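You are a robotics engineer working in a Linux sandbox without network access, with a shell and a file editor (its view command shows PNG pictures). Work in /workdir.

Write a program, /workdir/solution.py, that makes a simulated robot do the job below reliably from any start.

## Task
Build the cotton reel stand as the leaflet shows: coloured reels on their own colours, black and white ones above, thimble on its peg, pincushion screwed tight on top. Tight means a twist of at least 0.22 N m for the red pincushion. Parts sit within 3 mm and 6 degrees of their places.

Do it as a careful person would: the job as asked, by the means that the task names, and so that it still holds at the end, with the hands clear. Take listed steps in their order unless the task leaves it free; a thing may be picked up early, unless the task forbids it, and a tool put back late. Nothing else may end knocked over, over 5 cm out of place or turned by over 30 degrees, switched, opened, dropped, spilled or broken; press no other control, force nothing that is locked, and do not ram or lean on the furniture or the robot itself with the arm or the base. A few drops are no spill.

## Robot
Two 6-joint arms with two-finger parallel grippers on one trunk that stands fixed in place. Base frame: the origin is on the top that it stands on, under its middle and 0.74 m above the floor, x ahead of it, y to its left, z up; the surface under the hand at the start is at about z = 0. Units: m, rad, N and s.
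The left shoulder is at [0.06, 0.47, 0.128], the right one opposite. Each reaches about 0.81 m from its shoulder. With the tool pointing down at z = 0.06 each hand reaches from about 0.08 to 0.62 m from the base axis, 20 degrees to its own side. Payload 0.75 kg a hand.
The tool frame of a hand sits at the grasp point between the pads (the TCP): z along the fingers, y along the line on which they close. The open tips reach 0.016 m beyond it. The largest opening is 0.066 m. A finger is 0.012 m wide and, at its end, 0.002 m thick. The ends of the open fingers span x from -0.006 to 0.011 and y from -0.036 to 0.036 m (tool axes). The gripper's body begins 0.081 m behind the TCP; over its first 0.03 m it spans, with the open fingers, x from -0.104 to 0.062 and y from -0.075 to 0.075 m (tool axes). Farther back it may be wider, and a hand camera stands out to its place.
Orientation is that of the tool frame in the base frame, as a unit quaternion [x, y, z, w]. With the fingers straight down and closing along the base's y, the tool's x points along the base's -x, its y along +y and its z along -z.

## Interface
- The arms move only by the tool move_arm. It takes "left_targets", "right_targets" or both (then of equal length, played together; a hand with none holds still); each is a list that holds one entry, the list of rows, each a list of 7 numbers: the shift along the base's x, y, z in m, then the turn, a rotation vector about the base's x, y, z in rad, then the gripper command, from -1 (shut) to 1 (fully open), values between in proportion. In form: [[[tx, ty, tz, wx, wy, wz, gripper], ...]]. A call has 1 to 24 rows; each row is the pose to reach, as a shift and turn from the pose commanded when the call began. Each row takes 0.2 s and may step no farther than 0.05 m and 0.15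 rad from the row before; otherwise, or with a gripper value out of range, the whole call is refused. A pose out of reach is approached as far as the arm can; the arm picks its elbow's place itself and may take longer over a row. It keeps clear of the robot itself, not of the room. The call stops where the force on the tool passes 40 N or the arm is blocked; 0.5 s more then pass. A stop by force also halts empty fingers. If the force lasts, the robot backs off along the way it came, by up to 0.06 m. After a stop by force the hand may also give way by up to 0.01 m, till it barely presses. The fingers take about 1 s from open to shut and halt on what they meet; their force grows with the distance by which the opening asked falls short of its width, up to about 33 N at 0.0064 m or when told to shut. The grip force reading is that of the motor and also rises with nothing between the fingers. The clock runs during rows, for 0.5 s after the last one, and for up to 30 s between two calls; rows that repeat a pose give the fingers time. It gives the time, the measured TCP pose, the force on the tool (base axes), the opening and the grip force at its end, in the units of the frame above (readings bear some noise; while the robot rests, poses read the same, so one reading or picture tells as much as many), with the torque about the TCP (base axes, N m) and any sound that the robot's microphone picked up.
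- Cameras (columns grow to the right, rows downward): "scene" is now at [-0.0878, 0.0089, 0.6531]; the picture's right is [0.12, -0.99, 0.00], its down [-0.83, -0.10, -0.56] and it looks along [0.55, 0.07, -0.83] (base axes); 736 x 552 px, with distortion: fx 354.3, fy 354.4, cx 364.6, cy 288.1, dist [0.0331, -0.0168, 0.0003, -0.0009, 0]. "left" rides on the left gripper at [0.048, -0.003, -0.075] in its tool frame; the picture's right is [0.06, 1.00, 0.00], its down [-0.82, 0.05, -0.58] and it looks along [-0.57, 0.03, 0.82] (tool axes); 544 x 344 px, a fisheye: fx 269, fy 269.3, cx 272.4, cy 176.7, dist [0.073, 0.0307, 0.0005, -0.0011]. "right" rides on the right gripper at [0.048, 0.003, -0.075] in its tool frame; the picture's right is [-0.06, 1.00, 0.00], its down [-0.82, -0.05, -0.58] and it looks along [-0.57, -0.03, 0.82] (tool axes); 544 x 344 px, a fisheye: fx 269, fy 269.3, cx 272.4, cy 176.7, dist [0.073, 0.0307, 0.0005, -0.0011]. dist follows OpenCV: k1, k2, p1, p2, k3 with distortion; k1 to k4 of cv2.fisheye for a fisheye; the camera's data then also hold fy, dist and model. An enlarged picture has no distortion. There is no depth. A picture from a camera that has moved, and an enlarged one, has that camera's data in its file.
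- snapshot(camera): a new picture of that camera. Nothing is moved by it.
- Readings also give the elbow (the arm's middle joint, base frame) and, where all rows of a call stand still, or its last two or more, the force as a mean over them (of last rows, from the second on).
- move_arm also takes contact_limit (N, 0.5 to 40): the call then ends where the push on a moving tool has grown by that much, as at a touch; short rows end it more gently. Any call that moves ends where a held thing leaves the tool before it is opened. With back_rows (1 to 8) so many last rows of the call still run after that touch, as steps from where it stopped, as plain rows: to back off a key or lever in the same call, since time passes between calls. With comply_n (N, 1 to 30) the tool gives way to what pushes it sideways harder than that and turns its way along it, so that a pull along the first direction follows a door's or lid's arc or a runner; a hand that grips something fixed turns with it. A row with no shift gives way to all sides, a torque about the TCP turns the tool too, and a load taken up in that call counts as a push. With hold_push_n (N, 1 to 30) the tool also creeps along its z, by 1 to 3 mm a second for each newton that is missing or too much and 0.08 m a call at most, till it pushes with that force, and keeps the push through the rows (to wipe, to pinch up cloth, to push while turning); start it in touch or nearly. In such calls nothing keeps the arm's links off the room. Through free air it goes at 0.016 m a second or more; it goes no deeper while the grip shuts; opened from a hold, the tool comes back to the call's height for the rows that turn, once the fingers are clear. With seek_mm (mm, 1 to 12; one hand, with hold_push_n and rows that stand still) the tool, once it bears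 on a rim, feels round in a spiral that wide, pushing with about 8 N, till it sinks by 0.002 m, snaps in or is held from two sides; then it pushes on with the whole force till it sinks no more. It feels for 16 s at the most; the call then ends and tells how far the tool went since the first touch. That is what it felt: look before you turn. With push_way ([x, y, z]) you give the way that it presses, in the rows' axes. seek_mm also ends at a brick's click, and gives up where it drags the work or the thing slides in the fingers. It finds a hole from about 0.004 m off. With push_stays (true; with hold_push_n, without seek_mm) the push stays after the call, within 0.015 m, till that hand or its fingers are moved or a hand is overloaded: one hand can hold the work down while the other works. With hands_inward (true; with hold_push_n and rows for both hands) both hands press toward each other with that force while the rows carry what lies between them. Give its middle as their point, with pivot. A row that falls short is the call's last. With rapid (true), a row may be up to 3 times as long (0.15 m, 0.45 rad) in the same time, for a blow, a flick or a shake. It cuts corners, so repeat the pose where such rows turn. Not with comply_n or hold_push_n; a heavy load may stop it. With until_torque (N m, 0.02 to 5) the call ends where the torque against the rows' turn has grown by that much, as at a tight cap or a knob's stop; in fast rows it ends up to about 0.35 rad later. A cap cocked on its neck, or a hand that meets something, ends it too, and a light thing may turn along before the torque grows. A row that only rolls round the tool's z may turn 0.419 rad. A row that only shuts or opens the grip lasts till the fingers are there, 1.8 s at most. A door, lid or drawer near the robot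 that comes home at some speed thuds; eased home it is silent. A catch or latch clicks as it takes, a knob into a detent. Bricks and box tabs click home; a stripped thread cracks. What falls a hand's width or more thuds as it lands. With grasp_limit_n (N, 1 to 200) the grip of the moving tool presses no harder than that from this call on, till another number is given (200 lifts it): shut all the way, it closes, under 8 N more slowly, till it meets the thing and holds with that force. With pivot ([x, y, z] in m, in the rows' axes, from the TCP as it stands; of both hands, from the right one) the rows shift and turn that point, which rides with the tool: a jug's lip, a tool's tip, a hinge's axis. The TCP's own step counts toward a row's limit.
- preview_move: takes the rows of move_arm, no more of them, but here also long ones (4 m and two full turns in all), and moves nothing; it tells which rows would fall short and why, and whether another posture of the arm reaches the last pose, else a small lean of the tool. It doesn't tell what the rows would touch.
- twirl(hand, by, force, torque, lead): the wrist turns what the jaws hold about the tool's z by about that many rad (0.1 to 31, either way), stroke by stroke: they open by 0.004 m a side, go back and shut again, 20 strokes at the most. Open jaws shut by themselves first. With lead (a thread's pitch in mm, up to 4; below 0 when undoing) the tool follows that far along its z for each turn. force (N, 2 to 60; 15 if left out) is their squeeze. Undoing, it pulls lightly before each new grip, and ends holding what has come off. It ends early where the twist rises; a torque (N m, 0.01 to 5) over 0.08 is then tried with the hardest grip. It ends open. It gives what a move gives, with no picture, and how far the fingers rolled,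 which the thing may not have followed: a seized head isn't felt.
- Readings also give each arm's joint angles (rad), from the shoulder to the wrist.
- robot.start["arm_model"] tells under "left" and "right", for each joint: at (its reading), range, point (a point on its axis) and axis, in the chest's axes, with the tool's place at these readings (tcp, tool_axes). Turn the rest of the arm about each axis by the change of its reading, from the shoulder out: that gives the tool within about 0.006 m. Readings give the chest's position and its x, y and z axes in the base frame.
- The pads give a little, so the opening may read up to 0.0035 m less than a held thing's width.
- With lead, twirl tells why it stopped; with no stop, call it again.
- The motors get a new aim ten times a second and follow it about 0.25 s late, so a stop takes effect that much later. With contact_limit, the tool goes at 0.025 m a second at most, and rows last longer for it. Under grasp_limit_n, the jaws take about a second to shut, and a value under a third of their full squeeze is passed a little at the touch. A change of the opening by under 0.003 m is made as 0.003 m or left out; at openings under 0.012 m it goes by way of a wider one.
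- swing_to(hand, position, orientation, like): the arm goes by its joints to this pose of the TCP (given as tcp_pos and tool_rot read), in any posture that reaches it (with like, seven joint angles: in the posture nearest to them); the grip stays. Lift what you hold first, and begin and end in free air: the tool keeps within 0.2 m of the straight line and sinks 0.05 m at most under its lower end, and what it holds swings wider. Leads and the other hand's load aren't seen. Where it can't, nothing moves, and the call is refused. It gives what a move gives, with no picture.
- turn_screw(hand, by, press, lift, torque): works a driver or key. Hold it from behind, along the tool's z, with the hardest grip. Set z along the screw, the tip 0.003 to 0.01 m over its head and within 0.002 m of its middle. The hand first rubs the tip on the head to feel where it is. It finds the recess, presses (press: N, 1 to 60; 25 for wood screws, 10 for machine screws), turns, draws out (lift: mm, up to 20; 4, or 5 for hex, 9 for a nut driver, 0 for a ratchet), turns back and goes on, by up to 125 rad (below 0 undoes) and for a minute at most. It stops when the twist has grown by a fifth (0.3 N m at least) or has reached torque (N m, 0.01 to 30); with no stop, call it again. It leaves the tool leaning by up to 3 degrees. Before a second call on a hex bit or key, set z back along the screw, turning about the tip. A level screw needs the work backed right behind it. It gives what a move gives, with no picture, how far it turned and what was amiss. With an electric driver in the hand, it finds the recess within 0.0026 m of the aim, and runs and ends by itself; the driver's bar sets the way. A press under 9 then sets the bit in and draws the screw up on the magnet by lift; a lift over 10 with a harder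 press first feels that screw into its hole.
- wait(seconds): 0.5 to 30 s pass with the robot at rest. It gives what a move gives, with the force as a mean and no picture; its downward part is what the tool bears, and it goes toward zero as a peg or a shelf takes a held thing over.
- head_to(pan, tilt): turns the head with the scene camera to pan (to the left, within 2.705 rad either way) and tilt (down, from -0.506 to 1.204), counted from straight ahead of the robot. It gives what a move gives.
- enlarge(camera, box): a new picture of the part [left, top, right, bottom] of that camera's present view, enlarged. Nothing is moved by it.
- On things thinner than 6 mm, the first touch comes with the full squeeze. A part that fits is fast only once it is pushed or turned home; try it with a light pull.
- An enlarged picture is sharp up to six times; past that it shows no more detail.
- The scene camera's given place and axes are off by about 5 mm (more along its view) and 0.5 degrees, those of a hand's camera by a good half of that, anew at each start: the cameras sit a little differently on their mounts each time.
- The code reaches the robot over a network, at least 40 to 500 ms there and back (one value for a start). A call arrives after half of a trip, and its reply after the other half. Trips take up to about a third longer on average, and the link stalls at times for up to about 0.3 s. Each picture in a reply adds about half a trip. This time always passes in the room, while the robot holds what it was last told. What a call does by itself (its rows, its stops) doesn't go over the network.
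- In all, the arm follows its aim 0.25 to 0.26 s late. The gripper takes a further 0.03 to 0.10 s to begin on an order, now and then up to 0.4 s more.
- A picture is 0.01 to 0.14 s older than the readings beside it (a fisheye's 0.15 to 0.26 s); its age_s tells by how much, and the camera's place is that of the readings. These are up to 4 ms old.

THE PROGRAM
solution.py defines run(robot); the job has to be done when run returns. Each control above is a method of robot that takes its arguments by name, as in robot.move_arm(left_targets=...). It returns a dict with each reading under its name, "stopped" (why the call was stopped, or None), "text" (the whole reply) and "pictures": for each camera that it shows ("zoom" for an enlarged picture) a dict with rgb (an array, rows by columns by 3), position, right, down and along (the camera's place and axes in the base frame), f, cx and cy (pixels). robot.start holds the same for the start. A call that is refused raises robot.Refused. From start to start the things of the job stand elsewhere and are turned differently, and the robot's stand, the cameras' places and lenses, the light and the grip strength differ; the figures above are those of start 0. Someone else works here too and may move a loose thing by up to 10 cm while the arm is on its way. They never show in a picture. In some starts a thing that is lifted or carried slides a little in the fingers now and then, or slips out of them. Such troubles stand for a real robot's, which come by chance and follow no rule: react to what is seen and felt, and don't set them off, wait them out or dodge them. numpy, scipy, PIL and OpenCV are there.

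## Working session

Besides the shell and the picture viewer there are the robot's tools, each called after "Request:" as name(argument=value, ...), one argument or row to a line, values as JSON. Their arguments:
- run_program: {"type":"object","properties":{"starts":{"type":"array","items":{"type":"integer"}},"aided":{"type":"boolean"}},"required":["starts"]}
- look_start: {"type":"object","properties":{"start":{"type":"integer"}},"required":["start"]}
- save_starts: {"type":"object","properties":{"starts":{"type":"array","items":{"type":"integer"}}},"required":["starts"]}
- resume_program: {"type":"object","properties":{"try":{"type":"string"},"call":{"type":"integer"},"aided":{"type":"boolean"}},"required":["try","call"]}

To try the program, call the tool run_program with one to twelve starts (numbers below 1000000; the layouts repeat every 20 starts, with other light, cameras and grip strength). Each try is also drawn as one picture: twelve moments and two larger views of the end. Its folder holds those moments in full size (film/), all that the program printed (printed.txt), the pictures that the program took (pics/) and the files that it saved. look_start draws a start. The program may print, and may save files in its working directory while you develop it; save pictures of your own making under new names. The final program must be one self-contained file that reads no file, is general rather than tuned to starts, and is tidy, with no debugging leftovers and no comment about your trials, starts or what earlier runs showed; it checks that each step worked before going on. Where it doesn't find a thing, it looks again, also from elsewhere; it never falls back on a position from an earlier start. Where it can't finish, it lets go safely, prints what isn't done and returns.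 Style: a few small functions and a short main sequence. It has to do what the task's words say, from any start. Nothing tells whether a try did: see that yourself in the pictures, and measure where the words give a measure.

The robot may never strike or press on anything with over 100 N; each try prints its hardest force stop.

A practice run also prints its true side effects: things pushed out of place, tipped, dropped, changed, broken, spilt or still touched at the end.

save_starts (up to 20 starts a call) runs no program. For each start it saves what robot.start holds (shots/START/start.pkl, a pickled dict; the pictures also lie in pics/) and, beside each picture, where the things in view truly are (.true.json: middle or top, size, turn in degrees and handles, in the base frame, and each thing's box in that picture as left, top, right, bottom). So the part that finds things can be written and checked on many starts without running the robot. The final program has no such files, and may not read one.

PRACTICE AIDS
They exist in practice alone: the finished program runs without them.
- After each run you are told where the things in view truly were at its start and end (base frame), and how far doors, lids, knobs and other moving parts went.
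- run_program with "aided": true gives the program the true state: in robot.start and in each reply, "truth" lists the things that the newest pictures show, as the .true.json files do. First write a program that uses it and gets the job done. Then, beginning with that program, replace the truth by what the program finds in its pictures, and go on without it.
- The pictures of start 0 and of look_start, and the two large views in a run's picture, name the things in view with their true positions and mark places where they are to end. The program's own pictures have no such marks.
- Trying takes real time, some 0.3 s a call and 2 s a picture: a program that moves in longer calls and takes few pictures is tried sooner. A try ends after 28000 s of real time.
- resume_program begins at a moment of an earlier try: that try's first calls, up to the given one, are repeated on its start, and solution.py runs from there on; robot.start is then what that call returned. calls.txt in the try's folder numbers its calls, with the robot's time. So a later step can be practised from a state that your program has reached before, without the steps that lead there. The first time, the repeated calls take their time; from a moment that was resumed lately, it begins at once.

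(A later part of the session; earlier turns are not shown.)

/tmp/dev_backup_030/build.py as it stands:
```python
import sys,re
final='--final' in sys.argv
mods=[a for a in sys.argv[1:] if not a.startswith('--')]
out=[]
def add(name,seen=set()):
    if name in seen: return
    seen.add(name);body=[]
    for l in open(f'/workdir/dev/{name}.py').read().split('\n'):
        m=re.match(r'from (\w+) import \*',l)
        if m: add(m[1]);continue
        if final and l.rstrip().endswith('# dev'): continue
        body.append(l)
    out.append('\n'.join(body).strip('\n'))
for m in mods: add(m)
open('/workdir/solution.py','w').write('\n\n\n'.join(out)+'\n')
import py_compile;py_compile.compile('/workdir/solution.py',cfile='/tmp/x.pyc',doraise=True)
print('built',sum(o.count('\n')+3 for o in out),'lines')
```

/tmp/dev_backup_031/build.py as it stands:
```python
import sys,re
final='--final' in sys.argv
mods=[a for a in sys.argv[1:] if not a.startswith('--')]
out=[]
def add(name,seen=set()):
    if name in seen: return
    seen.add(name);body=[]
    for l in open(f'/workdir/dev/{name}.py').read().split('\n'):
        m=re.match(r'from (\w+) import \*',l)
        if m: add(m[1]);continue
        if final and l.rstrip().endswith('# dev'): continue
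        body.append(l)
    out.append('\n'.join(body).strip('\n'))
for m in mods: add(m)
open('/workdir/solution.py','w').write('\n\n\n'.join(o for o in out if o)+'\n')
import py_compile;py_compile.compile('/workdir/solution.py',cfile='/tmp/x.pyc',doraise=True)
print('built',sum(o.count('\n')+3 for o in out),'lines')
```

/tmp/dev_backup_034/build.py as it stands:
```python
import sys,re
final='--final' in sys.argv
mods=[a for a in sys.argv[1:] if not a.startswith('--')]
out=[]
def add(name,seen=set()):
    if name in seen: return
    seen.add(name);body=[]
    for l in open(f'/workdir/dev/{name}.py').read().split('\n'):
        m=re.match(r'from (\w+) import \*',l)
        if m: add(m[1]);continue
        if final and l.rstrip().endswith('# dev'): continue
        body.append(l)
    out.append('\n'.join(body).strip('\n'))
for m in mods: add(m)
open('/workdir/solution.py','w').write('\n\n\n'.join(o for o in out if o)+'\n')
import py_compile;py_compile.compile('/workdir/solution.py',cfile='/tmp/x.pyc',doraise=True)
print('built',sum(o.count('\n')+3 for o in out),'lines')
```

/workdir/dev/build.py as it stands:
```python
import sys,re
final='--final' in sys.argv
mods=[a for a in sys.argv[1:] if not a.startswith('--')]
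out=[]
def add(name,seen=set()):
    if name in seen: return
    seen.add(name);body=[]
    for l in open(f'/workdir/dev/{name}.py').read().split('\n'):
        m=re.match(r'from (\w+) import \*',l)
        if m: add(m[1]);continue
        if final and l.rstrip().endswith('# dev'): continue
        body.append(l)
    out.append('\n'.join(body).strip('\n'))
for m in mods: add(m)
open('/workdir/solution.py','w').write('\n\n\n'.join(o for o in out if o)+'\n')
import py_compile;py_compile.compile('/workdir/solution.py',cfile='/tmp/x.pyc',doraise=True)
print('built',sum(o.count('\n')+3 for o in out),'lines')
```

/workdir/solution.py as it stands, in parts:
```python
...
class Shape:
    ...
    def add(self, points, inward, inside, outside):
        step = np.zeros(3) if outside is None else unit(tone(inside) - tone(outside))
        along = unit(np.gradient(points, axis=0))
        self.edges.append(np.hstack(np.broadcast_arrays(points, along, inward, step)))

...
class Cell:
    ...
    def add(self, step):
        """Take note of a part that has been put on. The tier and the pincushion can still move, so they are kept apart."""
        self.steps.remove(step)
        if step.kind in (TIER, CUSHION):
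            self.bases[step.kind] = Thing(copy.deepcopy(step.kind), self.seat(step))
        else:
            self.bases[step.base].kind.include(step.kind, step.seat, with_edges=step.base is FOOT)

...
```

```bash
cd /workdir && cat dev/plan.py dev/survey.py dev/kin.py
```

```text
from arm import *


# ---------------------------------------------------------------- planning

ROOM_TO_GRIP, ROOM_TO_LET_GO = 0.016, 0.008
LINE_OF_SIGHT = np.array([[0.03, 0, -0.022], [0.03, 0, -0.04], [0.039, 0, -0.056]])


def hand_spheres(opening, load=None):
    """The hand, and a thing that it holds, as rows of x, y, z and radius in the tool frame."""
    rows = [[0.048, 0, -0.078, 0.02], [-0.05, 0, -0.11, 0.026], [-0.08, 0, -0.11, 0.026]]
    rows += [[0, 0, z, 0.042] for z in (-0.14, -0.17, -0.2)]
    rows += [[x, y, -0.102, 0.024] for x in (-0.012, 0.012) for y in np.linspace(-0.057, 0.057, 7)]
    for z in (0.013, 0.007, 0, -0.008, -0.018, -0.03, -0.045, -0.062):
        r, back, front = (np.interp(-z, [-0.016, 0.034, 0.055], sizes)
                          for sizes in ([0.0015, 0.01, 0.015], [-0.001, -0.005, -0.01], [0.0105, 0.02, 0.022]))
        rows += [[x, side * (opening / 2 + r), z, r] for x in (back + r, front - r) for side in (-1, 1)]
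    if load:
        r, height = load.kind.radius, load.kind.height
        rings = [(r, height)] + [(inner, 0) for inner in np.arange(r, 0, -0.011)]
        rims = [[r * np.cos(a), r * np.sin(a), z] for r, z in rings for a in np.arange(0, 2 * np.pi, 0.009 / r)]
        rows += [[*point, 0] for point in apply(load.pose, rims)]
    return np.array(rows)


def spheres_of(arm):
    return hand_spheres(arm.width if arm.load else arm.opening, arm.load)


def clearance(spheres, posts):
    """How far the spheres stay from the posts and the table."""
    aside = np.hypot(spheres[:, :1] - posts[:, 0], spheres[:, 1:2] - posts[:, 1]) - posts[:, 2]
    above = spheres[:, 2:3] - posts[:, 3]
    away = np.where((aside > 0) & (above > 0), np.hypot(aside, above), np.maximum(aside, above))
    return min((away.min(axis=1) - spheres[:, 3]).min(), 4 * (spheres[:, 2] - spheres[:, 3]).min())


def holding(kind, pitch):
    """The pose of a part in the tool frame when it is gripped at this pitch."""
    return pose(kind.pad) @ inverse(pointing(UP * kind.grip, 0, pitch))


def backed_off(T, distance=0.075):
    return nudged(T, np.r_[distance * unit(UP - T[:3, 2]), 0, 0, 0])


def best_turn(arm, kind, place, held, posts, rise=None):
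    """The merit and pose of the best of the part's equal turns at a place; rise is given for putting it down."""
    spheres = hand_spheres(kind.width + (ROOM_TO_LET_GO if rise else ROOM_TO_GRIP))
    best, back = (-np.inf, None), inverse(held)
    for part in place @ kind.turns:
        T = part @ back
        if T[2, 2] > -0.55 or abs(T[2, 1]) > 0.27:
            continue
        postures = [arm.posture(there) for there in (T, raised(T, rise) if rise else backed_off(T))]
        if all(map(arm.allows, postures)) and abs(postures[1] - postures[0]).max() < 1.2:
            room = min(clearance(arm.body(q, spheres), posts) for q in postures)
            q = postures[0]
            merit = min(room, 0.007) + 0.1 * min(room, 0.025) - 0.0015 * abs(q[3]) - 0.001 * abs(q[5]) - 0.01 * abs(T[2, 1])
            merit -= 0.006 * max(0.9 - postures[1][2], 0)
            merit += 0.3 * min(clearance(np.c_[apply(T, LINE_OF_SIGHT), [0.008] * 3], posts), 0)
            if room > (0.002 if rise else 0.001) and merit > best[0]:
                best = merit, part
    return best


def grips(arms, kind, place, posts, pitches, rise=None):
    """The merits of all arms and pitches with which a part can be taken from, or put on, a place."""
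    options = {(arm, pitch): best_turn(arm, kind, place, holding(kind, np.radians(pitch)), posts, rise)[0]
               for arm in arms for pitch in pitches}
    return {key: merit - 0.0001 * abs(key[1] - pitches[0]) for key, merit in options.items() if merit > -np.inf}


def lifted(arm, q, height, reach):
    """A posture with the tool at least that high and the wrist at most that far from the shoulder."""
    T = arm.tool(q)
    T[2, 3] = max(T[2, 3], height)
    wrist = apply(T, [0, 0, -arm.chain.lengths[2]]) - arm.chain.shoulder
    out, limit = np.hypot(*wrist[:2]), np.sqrt(max(reach ** 2 - wrist[2] ** 2, 0.02))
    T[:2, 3] += wrist[:2] * (np.clip(out, 0.14, limit) / out - 1)
    return np.clip(arm.posture(T), arm.low, arm.high)


def route(arm, goal, posts, margin=0.02):
    """Postures that lead to the goal posture clear of everything, as low as that allows."""
    spheres, start = spheres_of(arm), arm.joints

    def room_at(q):
        return min(clearance(arm.body(q, spheres), posts), arm.leeway(q) + 0.01)

    ends = [(arm.chain.forward(q)[:3, 3], room_at(q) - 0.002) for q in (start, goal)]

    def spare(way, least):
        """The share of the wanted clearance that a way keeps, which is less near tight ends."""
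        share = 1
        for a, b in zip([start, *way], [*way, goal]):
            for q in np.linspace(a, b, int(abs(b - a).max() / 0.04) + 2)[1:]:
                at = arm.chain.forward(q)[:3, 3]
                wanted = min(margin, *(room + 0.2 * np.linalg.norm(at - end) for end, room in ends))
                share = min(share, 1 + (room_at(q) - wanted) / max(wanted, 0.004))
                if share <= least:
                    return share
        return share

    middle = (start + goal) / 2
    plain = [np.array([lifted(arm, q, height, limit) for q, limit in ((start, 0.585), (middle, reach), (goal, 0.585))])
             for height in (0, 0.13, 0.17, 0.21, 0.25, 0.29, 0.33) for reach in (0.585, 0.45, 0.35)]
    best, share, chance = None, -np.inf, np.random.default_rng(0)
    for turn in range(400):
        if turn < len(plain):
            way = plain[turn]
        else:
            way = np.clip(best + chance.normal(0, 0.2, (3, 6)) * (chance.random((3, 6)) < 0.3), arm.low, arm.high)
        found = spare(way, share)
        if found > share:
            best, share = way, found
        if share > 0.9:
            break
    if turn >= len(plain): log(' route', turn, share) # dev
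    if share < 0.3:
        raise Trouble(f'there is no clear way for the {arm.hand} arm')
    return [*best, 0.9 * goal + 0.1 * best[-1], goal]


def legs(arm, way):
    """The way with a halt shortly before its end, so that the arm's sag is known where room gets tight."""
    end = arm.chain.forward(way[-1])[:3, 3]
    for i in reversed(range(len(way))):
        for q in np.linspace(way[i], way[i - 1] if i else arm.joints, 20):
            if np.linalg.norm(arm.chain.forward(q)[:3, 3] - end) > 0.09:
                return [way[:i] + [q], way[i:]]
    return [way]
from parts import *
from devlog import *


# ---------------------------------------------------------------- the table from above

MAP_STEP, MAP_CORNER, MAP_SIZE = 0.0008, np.array([0.8, 0.62]), (1550, 1130)


class Overview(View):
    """Views from one place, merged into the picture that a camera there would take looking straight down."""

    def __init__(self, views):
        place, rgb = views[0].eye[:3, 3], np.zeros(MAP_SIZE[::-1] + (3,), np.uint8)
        rows, columns = np.mgrid[5:MAP_SIZE[1]:10, 5:MAP_SIZE[0]:10] * MAP_STEP
        for view in views:
            pixels = view.pixels(np.dstack([MAP_CORNER[0] - rows, MAP_CORNER[1] - columns, 0 * rows])).astype(np.float32)
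            shown = cv2.resize(view.shows(pixels).astype(np.float32), MAP_SIZE) > 0.999
            pixels = cv2.resize(pixels, MAP_SIZE)
            rgb[shown] = cv2.remap(np.asarray(view.data['rgb']), pixels, None, cv2.INTER_LINEAR)[shown]
        near = rgb[400:900:5, 300:1250:5]
        rgb[~rgb.any(axis=2)] = table = np.median(near[near.any(axis=2)], axis=0)
        cy, cx = (MAP_CORNER - place[:2]) / MAP_STEP
        super().__init__(dict(position=place, right=[0, -1, 0], down=[-1, 0, 0], along=[0, 0, -1],
                              f=place[2] / MAP_STEP, cx=cx, cy=cy, rgb=rgb))
        gain = WOOD / table
        self.rgb *= gain
        self.tones, self.ceiling = tone(self.rgb), 255 * gain

    @cached_property
    def grain(self):
        """The direction of the edge at each pixel, as the cosine and sine of twice its angle."""
        xx = yy = xy = 0
        for layer in range(3):
            gx, gy = (cv2.Sobel(self.tones[..., layer], cv2.CV_32F, *order, scale=1 / 4) for order in ((1, 0), (0, 1)))
            xx, yy, xy = xx + gx * gx, yy + gy * gy, xy + gx * gy
        return np.array([xx - yy, 2 * xy]) / (xx + yy + 0.06 ** 2)

    def point(self, pixels, height=0.0):
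        """Where the rays through these pixels meet a level plane."""
        d, eye = self.data, self.eye[:3, 3]
        rays = np.insert((np.asarray(pixels) + 0.5 - [d['cx'], d['cy']]) / d['f'], 2, 1, axis=-1) @ self.eye[:3, :3].T
        return eye + rays * (height - eye[2]) / rays[..., 2:]

    def in_pixels(self, length, height):
        return length * self.data['f'] / (self.eye[2, 3] - height)

    def circles(self, radius, height, count=40):
        """The middles of the clearest level circles of this size."""
        r = self.in_pixels(radius, height)
        y, x = np.mgrid[-int(r + 5):int(r + 6), -int(r + 5):int(r + 6)]
        ring, angle = np.exp(-0.5 * (np.hypot(x, y) - r) ** 2), 2 * np.arctan2(y, x)
        strength = sum(cv2.filter2D(grain, -1, ring * wave(angle)) for grain, wave in zip(self.grain, (np.cos, np.sin)))
        return self.point(strongest(strength, count), height)

    def patches(self, colour, before, count=40):
        """The pixels of small patches that are neither bare table nor as they were, the likest to a colour first."""
        new = np.min([np.linalg.norm(self.tones - other, axis=2) for other in (tone(WOOD), *before)], axis=0)
        weight = np.minimum(new, 0.3) * (0.3 + np.exp(-np.sum((self.tones - tone(colour)) ** 2, axis=2) / 0.3))
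        return strongest(cv2.GaussianBlur(weight, (0, 0), 9) - 0.7 * cv2.GaussianBlur(weight, (0, 0), 27), count)


def strongest(picture, count):
    peaks = np.argwhere(picture == cv2.dilate(picture, np.ones((15, 15))))
    return peaks[np.argsort(-picture[tuple(peaks.T)])[:count], ::-1]


def colour_miss(view, kind, T):
    """How far the colour that shows at pose T is from the kind's own, in any likely light; 1 is still usual."""
    standing = T[2, 2] > 0.9
    patch = kind.patch if standing else np.outer(np.linspace(0.35, 0.65, 9) * kind.height, UP)
    seen = np.median(view.colours(view.pixels(apply(T, patch))), axis=0)
    light, glare = np.mgrid[0.7 if standing else 0.5:1.45:0.1, 0:50:10].reshape(2, -1, 1)
    expected = np.minimum(light * kind.colour + glare - 8, view.ceiling)
    unusual = 0.3 * abs(light - 1) + glare / 600
    return np.linalg.norm(np.c_[tone(expected) - tone(seen), unusual], axis=1).min() / kind.colour_spread


def find_foot(view, shape):
    """The foot with whatever is on it, by its ring of colours."""
    small = cv2.resize(view.tones, None, fx=0.25, fy=0.25, interpolation=cv2.INTER_AREA)
    likes = {colour: cv2.GaussianBlur(np.exp(-np.sum((small - tone(THREADS[colour])) ** 2, axis=2) / 0.15), (0, 0), 3)
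             for colour in SPOTS}
    best, guess, scale = -1, None, view.in_pixels(0.25, FOOT_TOP)
    for angle in np.radians(np.arange(0, 360, 6)):
        total = sum(np.roll(likes[colour], np.round(scale * turned(UP * angle)[:2, :2] @ at).astype(int), (0, 1))
                    for colour, at in SPOTS.items())
        _, peak, _, pixel = cv2.minMaxLoc(total)
        if peak > best:
            best, guess = peak, pose(view.point(np.multiply(pixel, 4) + 1.5, FOOT_TOP) * [1, 1, 0], UP * angle)
    return locate(view, shape, guess, [0.02, 0.02, 0.01, 0.02, 0.02, 0.08], 0.03)


def find_leaflet(view):
    """The leaflet, by the near corners of a large patch of paper."""
    paper = ((view.rgb[..., 2] > 0.75 * view.rgb[..., 0]) & (view.rgb.min(axis=2) > 100)).astype(np.uint8)
    paper = cv2.morphologyEx(paper, cv2.MORPH_CLOSE, np.ones((9, 9)))
    cv2.fillPoly(paper, cv2.findContours(paper, cv2.RETR_EXTERNAL, cv2.CHAIN_APPROX_SIMPLE)[0], 1)
    paper = cv2.morphologyEx(paper, cv2.MORPH_OPEN, np.ones((55, 55)))
    fits = []
    for outline in cv2.findContours(paper, cv2.RETR_EXTERNAL, cv2.CHAIN_APPROX_SIMPLE)[0]:
        points = view.point(outline[:, 0])
        left, right = (points[np.argmax(points @ [-1, side, 0])] for side in (1, -1))
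        guess = pose((left + right) / 2, UP * np.arctan2(right[0] - left[0], left[1] - right[1]))
        fits.append(locate(view, LEAFLET, guess, [0.02, 0.02, 0.002, 0.005, 0.005, 0.08], 0.04))
    T, score, _ = max(fits, key=lambda fit: fit[1], default=(None, 0, None))
    return [Thing(LEAFLET, T)] if score > 0.25 else []


def upright_fits(view, kind, middles, known):
    """Scores and poses of the kind standing under each of these circles."""
    weight = np.diag(1 / np.square([0.005, 0.005, 0.001, 0.003, 0.003, 0.2]))
    for middle in middles:
        miss = colour_miss(view, kind, pose(middle * [1, 1, 0]))
        if miss < 2 and not any(other.hides(middle[None], view)[0] for other in known):
            for yaw in np.radians(range(0, 90, 15 if kind.square else 90)):
                guess = pose(middle * [1, 1, 0], UP * yaw)
                T, score, _ = refine(view, kind, guess, guess, weight, known, (3, 2, 1.5, 1.5, 1.5))
                yield score * np.exp(-0.3 * miss ** 2), T


def fallen_fits(view, kind, pixels, known):
    """Scores and poses of the kind resting on the table or the stand, at the first pixels that nothing known fills."""
    floors = [(thing.pose[:2, 3], thing.kind.radius, thing.pose[2, 3] + thing.kind.floor)
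              for thing in known if thing.kind.floor]
    spots = []
    for pixel in pixels:
        floor = max([0] + [top for at, r, top in floors if np.linalg.norm(view.point(pixel, top + 0.012)[:2] - at) < r])
        if not any(thing.hides(view.point(pixel, floor + 0.005)[None], view)[0] for thing in known):
            spots.append((pixel, floor))
    for pixel, floor in spots[:6]:
        lift, lean = (0.003, 0.1) if floor else (0.001, 0.02)
        for rest in kind.rests:
            middle = apply(rest, UP * kind.height / 2)[2]
            period = 90 if kind.square else 1 if rest[2, 2] > 0.9 else 180 if kind.flips else 360
            for yaw in np.radians(range(0, period, 20)):
                guess = pose(view.point(pixel, floor + middle) - UP * middle, UP * yaw) @ rest
                T, score, _ = locate(view, kind, guess, [0.01, 0.01, lift, lean, lean, 0.2], 0.012, known)
                yield score * np.exp(-0.2 * colour_miss(view, kind, T) ** 2), T


def share_out(view, kinds, fits):
    """The best score and thing for each of the kinds, where each spot of the picture is given out once."""
    spots, scores, poses = [], np.zeros((len(kinds), 2000)), {}
    for row, kind in enumerate(kinds):
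        for score, T in fits[kind]:
            if score > 0.2:
                spots.append(view.pixels(apply(T, UP * kind.height / 2)))
                column = np.argmax(np.linalg.norm(np.array(spots) - spots[-1], axis=1) < 20) % 2000
                if score > scores[row, column]:
                    scores[row, column], poses[row, column] = score, T
    pairs = zip(*linear_sum_assignment(-scores))
    return [(scores[pair], Thing(kinds[pair[0]], poses[pair])) for pair in pairs if pair in poses]


def find_parts(view, kinds, known, seats, before=()):
    """A score and a thing for each of the kinds, as far as they show: standing, on their seats or fallen."""
    circles = {face: view.circles(*face) for face in {kind.face for kind in kinds}}
    fits = {kind: list(upright_fits(view, kind, circles[kind.face], known)) for kind in set(kinds)}
    for seat in seats:
        T, score, _ = locate(view, seat.kind, seat.pose, [0.001, 0.001, 0.001, 0.01, 0.01, 0.04], 0.003, known)
        log('  on seat?', score, colour_miss(view, seat.kind, T)) # dev
        if score > 0.3:
            fits[seat.kind].append((score, T))
    sure = [thing for score, thing in share_out(view, kinds, fits) if score > 0.4]
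    for kind in fits:
        if kinds.count(kind) > sum(thing.kind is kind for thing in sure):
            fits[kind] += fallen_fits(view, kind, view.patches(kind.colour, before), known + sure)
    found = share_out(view, kinds, fits) # dev
    log('found', *['%s%s %.2f' % (t.kind.name[:3], '' if t.pose[2, 2] > .9 and t.pose[2, 3] < .01 else '(FALLEN %.0f)' % (1e3 * t.pose[2, 3]), s) for s, t in found]) # dev
    return share_out(view, kinds, fits)
from vis import *


# ---------------------------------------------------------------- kinematics

JOINTS = [0, 1, 3, 4, 5, 6]


def cross_matrix(v):
    return np.array([[0, -v[2], v[1]], [v[2], 0, -v[0]], [-v[1], v[0], 0]])


class Chain:
    """An arm's kinematics, from the robot's own model."""

    def __init__(self, start, hand):
        model, chest = start['arm_model'][hand], np.array(start['chest position'])
        self.home = np.array(model['at'])[JOINTS]
        self.limits = np.array(model['range'])[JOINTS]
        self.points = np.array(model['point'])[JOINTS] + chest
        self.axes = unit(np.array(model['axis'])[JOINTS])
        self.tool = pose(model['tcp'] + chest, Rotation.from_matrix(np.transpose(model['tool_axes'])).as_matrix())
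        upright, (_, self.shoulder, elbow, _, wrist, _), axes = self.links(np.zeros(6))
        self.lengths = np.linalg.norm([elbow - self.shoulder, wrist - elbow, upright[:3, 3] - wrist], axis=1)
        self.crook, self.sense = np.arctan2(*(elbow - self.shoulder)[::2]), np.sign(axes[0, 2])

    def links(self, q):
        """The tool's pose, and each joint's place and axis."""
        R, shift, points, axes = np.eye(3), np.zeros(3), np.zeros((6, 3)), np.zeros((6, 3))
        for j, angle in enumerate(q - self.home):
            points[j], axes[j] = R @ self.points[j] + shift, R @ self.axes[j]
            R = R @ turned(self.axes[j] * angle)
            shift = points[j] - R @ self.points[j]
        return pose(shift, R) @ self.tool, points, axes

    def forward(self, q):
        return self.links(q)[0]

    def solve(self, T):
        """The joint angles, elbow up, that bring the tool to pose T or else nearest to it."""
        upper, fore, hand = self.lengths
        x, y, z = T[:3, 3] - hand * T[:3, 2] - self.shoulder
        bend = np.arccos(np.clip((x * x + y * y + z * z - upper ** 2 - fore ** 2) / (2 * upper * fore), -1, 1))
        lean = np.arctan2(np.hypot(x, y), z) - np.arctan2(fore * np.sin(bend), upper + fore * np.cos(bend))
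        waist = np.arctan2(y, x)
        M = (turned(UP * waist) @ turned([0, lean + bend, 0])).T @ T[:3, :3]
        waist, roll, spin = self.sense * np.array([waist, np.arctan2(M[1, 2], M[0, 2]), np.arctan2(M[2, 1], -M[2, 0])])
        return np.array([waist, lean - self.crook, bend + self.crook, roll, np.arccos(np.clip(M[2, 2], -1, 1)), spin])

    def jacobian(self, q, about=None):
        T, points, axes = self.links(q)
        return np.c_[np.cross(axes, (T[:3, 3] if about is None else about) - points), axes].T


class Calibration:
    """Kalman filter for the errors of a hand camera's mount and of the arm that carries it."""

    def __init__(self, chain):
        self.chain = chain
        mount, joints, sag, base = [0.003] * 3 + [0.007] * 3, [0.02] * 3 + [0.05] * 3, [0.02] * 3, [0.008, 0.008, 0.001]
        self.cover = np.diag(np.square(mount + joints + sag + base))
        self.state = np.zeros(len(self.cover))

    def sag_terms(self, q):
        """How the hand's weight bends the shoulder, elbow and wrist."""
        T = self.chain.forward(q)
        return np.diag(self.chain.jacobian(q, apply(T, [0, 0, -0.15]))[2])[:, [1, 2, 4]]

    def offsets(self, q):
        return self.state[6:12] + self.sag_terms(q) @ self.state[12:15]

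    def correction(self, q):
        """Turns a pose as it is read into the true one."""
        return pose(self.state[15:]) @ self.chain.forward(q + self.offsets(q)) @ inverse(self.chain.forward(q))

    def eye(self, view):
        return self.correction(view.joints) @ view.read @ pose(self.state[:3], self.state[3:6])

    def slopes(self, view, about):
        R, none = view.eye[:3, :3], np.zeros((3, 3))
        mount = np.block([[R, cross_matrix(view.eye[:3, 3] - about) @ R], [none, R]])
        J = self.chain.jacobian(view.joints + self.offsets(view.joints), about)
        return np.c_[mount, J, J @ self.sag_terms(view.joints), np.eye(6, 3)]

    def noise(self, view, about):
        lever = np.block([[np.eye(3), cross_matrix(view.eye[:3, 3] - about)], [np.zeros((3, 3)), np.eye(3)]])
        return lever @ np.diag(np.square([0.0003] * 3 + [0.001] * 3)) @ lever.T

    def update(self, view, seen, known, information):
        """Take in that a thing known to be at one pose was seen at another."""
        found, before, about = known @ inverse(seen) @ view.eye, self.state, known[:3, 3]
        noise = np.linalg.inv(information + 1e-2 * np.eye(6)) + self.noise(view, about)
        for _ in range(3):
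            H = self.slopes(view, about)
            gain = self.cover @ H.T @ np.linalg.inv(H @ self.cover @ H.T + noise)
            miss = gap(found @ inverse(view.eye) @ known, known)
            self.state = before + gain @ (miss + H @ (self.state - before))
            view.eye = self.eye(view)
        self.cover = self.cover - gain @ H @ self.cover
```

```bash
cd /workdir && python3 dev/build.py job --final && wc -l solution.py && grep -n -E "# dev|log\(|keep\(|save_state|open\(|pickle|truth|import time|run 0|start [0-9]" solution.py | head; awk 'length>125{print FILENAME": "FNR": "length}' solution.py | head; python3 -m pyflakes solution.py 2>&1 | head; grep -n "#" solution.py | cut -c1-120 | head -20; python3 - <<'EOF'
import re
t=open('/workdir/solution.py').read()
print('triple blank lines:',len(re.findall(r'\n\n\n\n',t)))
EOF
tail -22 solution.py; cp solution.py /tmp/final_035.py
```

```text
built 1641 lines
1636 solution.py
111:    level = np.log(np.asarray(rgb, np.float32) + 12)
python3.13: No module named pyflakes
20:# ---------------------------------------------------------------- poses
67:# ---------------------------------------------------------------- pictures
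116:# ---------------------------------------------------------------- shapes
204:# ---------------------------------------------------------------- fitting shapes to pictures
293:# ---------------------------------------------------------------- kinematics
391:# ---------------------------------------------------------------- the kit
580:# ---------------------------------------------------------------- the table from above
746:# ---------------------------------------------------------------- the arms
937:# ---------------------------------------------------------------- planning
1068:# ---------------------------------------------------------------- what is known of the table
1265:# ---------------------------------------------------------------- handling the parts
1478:# ---------------------------------------------------------------- screwing the pincushion down
1568:# ---------------------------------------------------------------- the job
triple blank lines: 0
        try:
            if attempt:
                start_afresh(cell)
            action(cell, *arguments)
            return True
        except Exception as trouble:
            print(f'Setback: {trouble}.')
    return False


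def run(robot):
    cell = Cell(robot)
    done = (persist(cell, Cell.survey)
            and all(persist(cell, Cell.calibrate, arm) for arm in cell.arms)
            and all(persist(cell, fit_part, step) for step in STEPS)
            and persist(cell, screw_down))
    if not persist(cell, start_afresh):
        print('The hands may not be clear.')
    if done:
        print('The stand is built and the pincushion is tight.')
    else:
        print('Not done:', ', '.join([step.kind.name for step in cell.steps] + ['tightening the pincushion']))
```

```bash
cd /workdir && python3 - <<'EOF'
import ast,builtins
src=open('solution.py').read();t=ast.parse(src)
defined=set(dir(builtins))
for n in ast.walk(t):
    if isinstance(n,(ast.FunctionDef,ast.ClassDef)): defined.add(n.name)
    if isinstance(n,ast.Name) and isinstance(n.ctx,ast.Store): defined.add(n.id)
    if isinstance(n,ast.arg): defined.add(n.arg)
    if isinstance(n,ast.alias): defined.add((n.asname or n.name).split('.')[0])
    if isinstance(n,ast.ExceptHandler) and n.name: defined.add(n.name)
loads={n.id for n in ast.walk(t) if isinstance(n,ast.Name) and isinstance(n.ctx,ast.Load)}|{n.attr for n in ast.walk(t) if isinstance(n,ast.Attribute)}
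print('undefined',{n.id for n in ast.walk(t) if isinstance(n,ast.Name) and isinstance(n.ctx,ast.Load)}-defined)
print('unused',defined-set(dir(builtins))-loads)
# locals stored but never read, per function
for f in ast.walk(t):
    if isinstance(f,ast.FunctionDef):
        st={n.id for n in ast.walk(f) if isinstance(n,ast.Name) and isinstance(n.ctx,ast.Store)}|{a.arg for a in f.args.args}
        ld={n.id for n in ast.walk(f) if isinstance(n,ast.Name) and isinstance(n.ctx,ast.Load)}
        u=st-ld-{'_','self'}
        if u: print(f.name,u)
EOF
```

```text
undefined set()
unused {'run', '_'}
```

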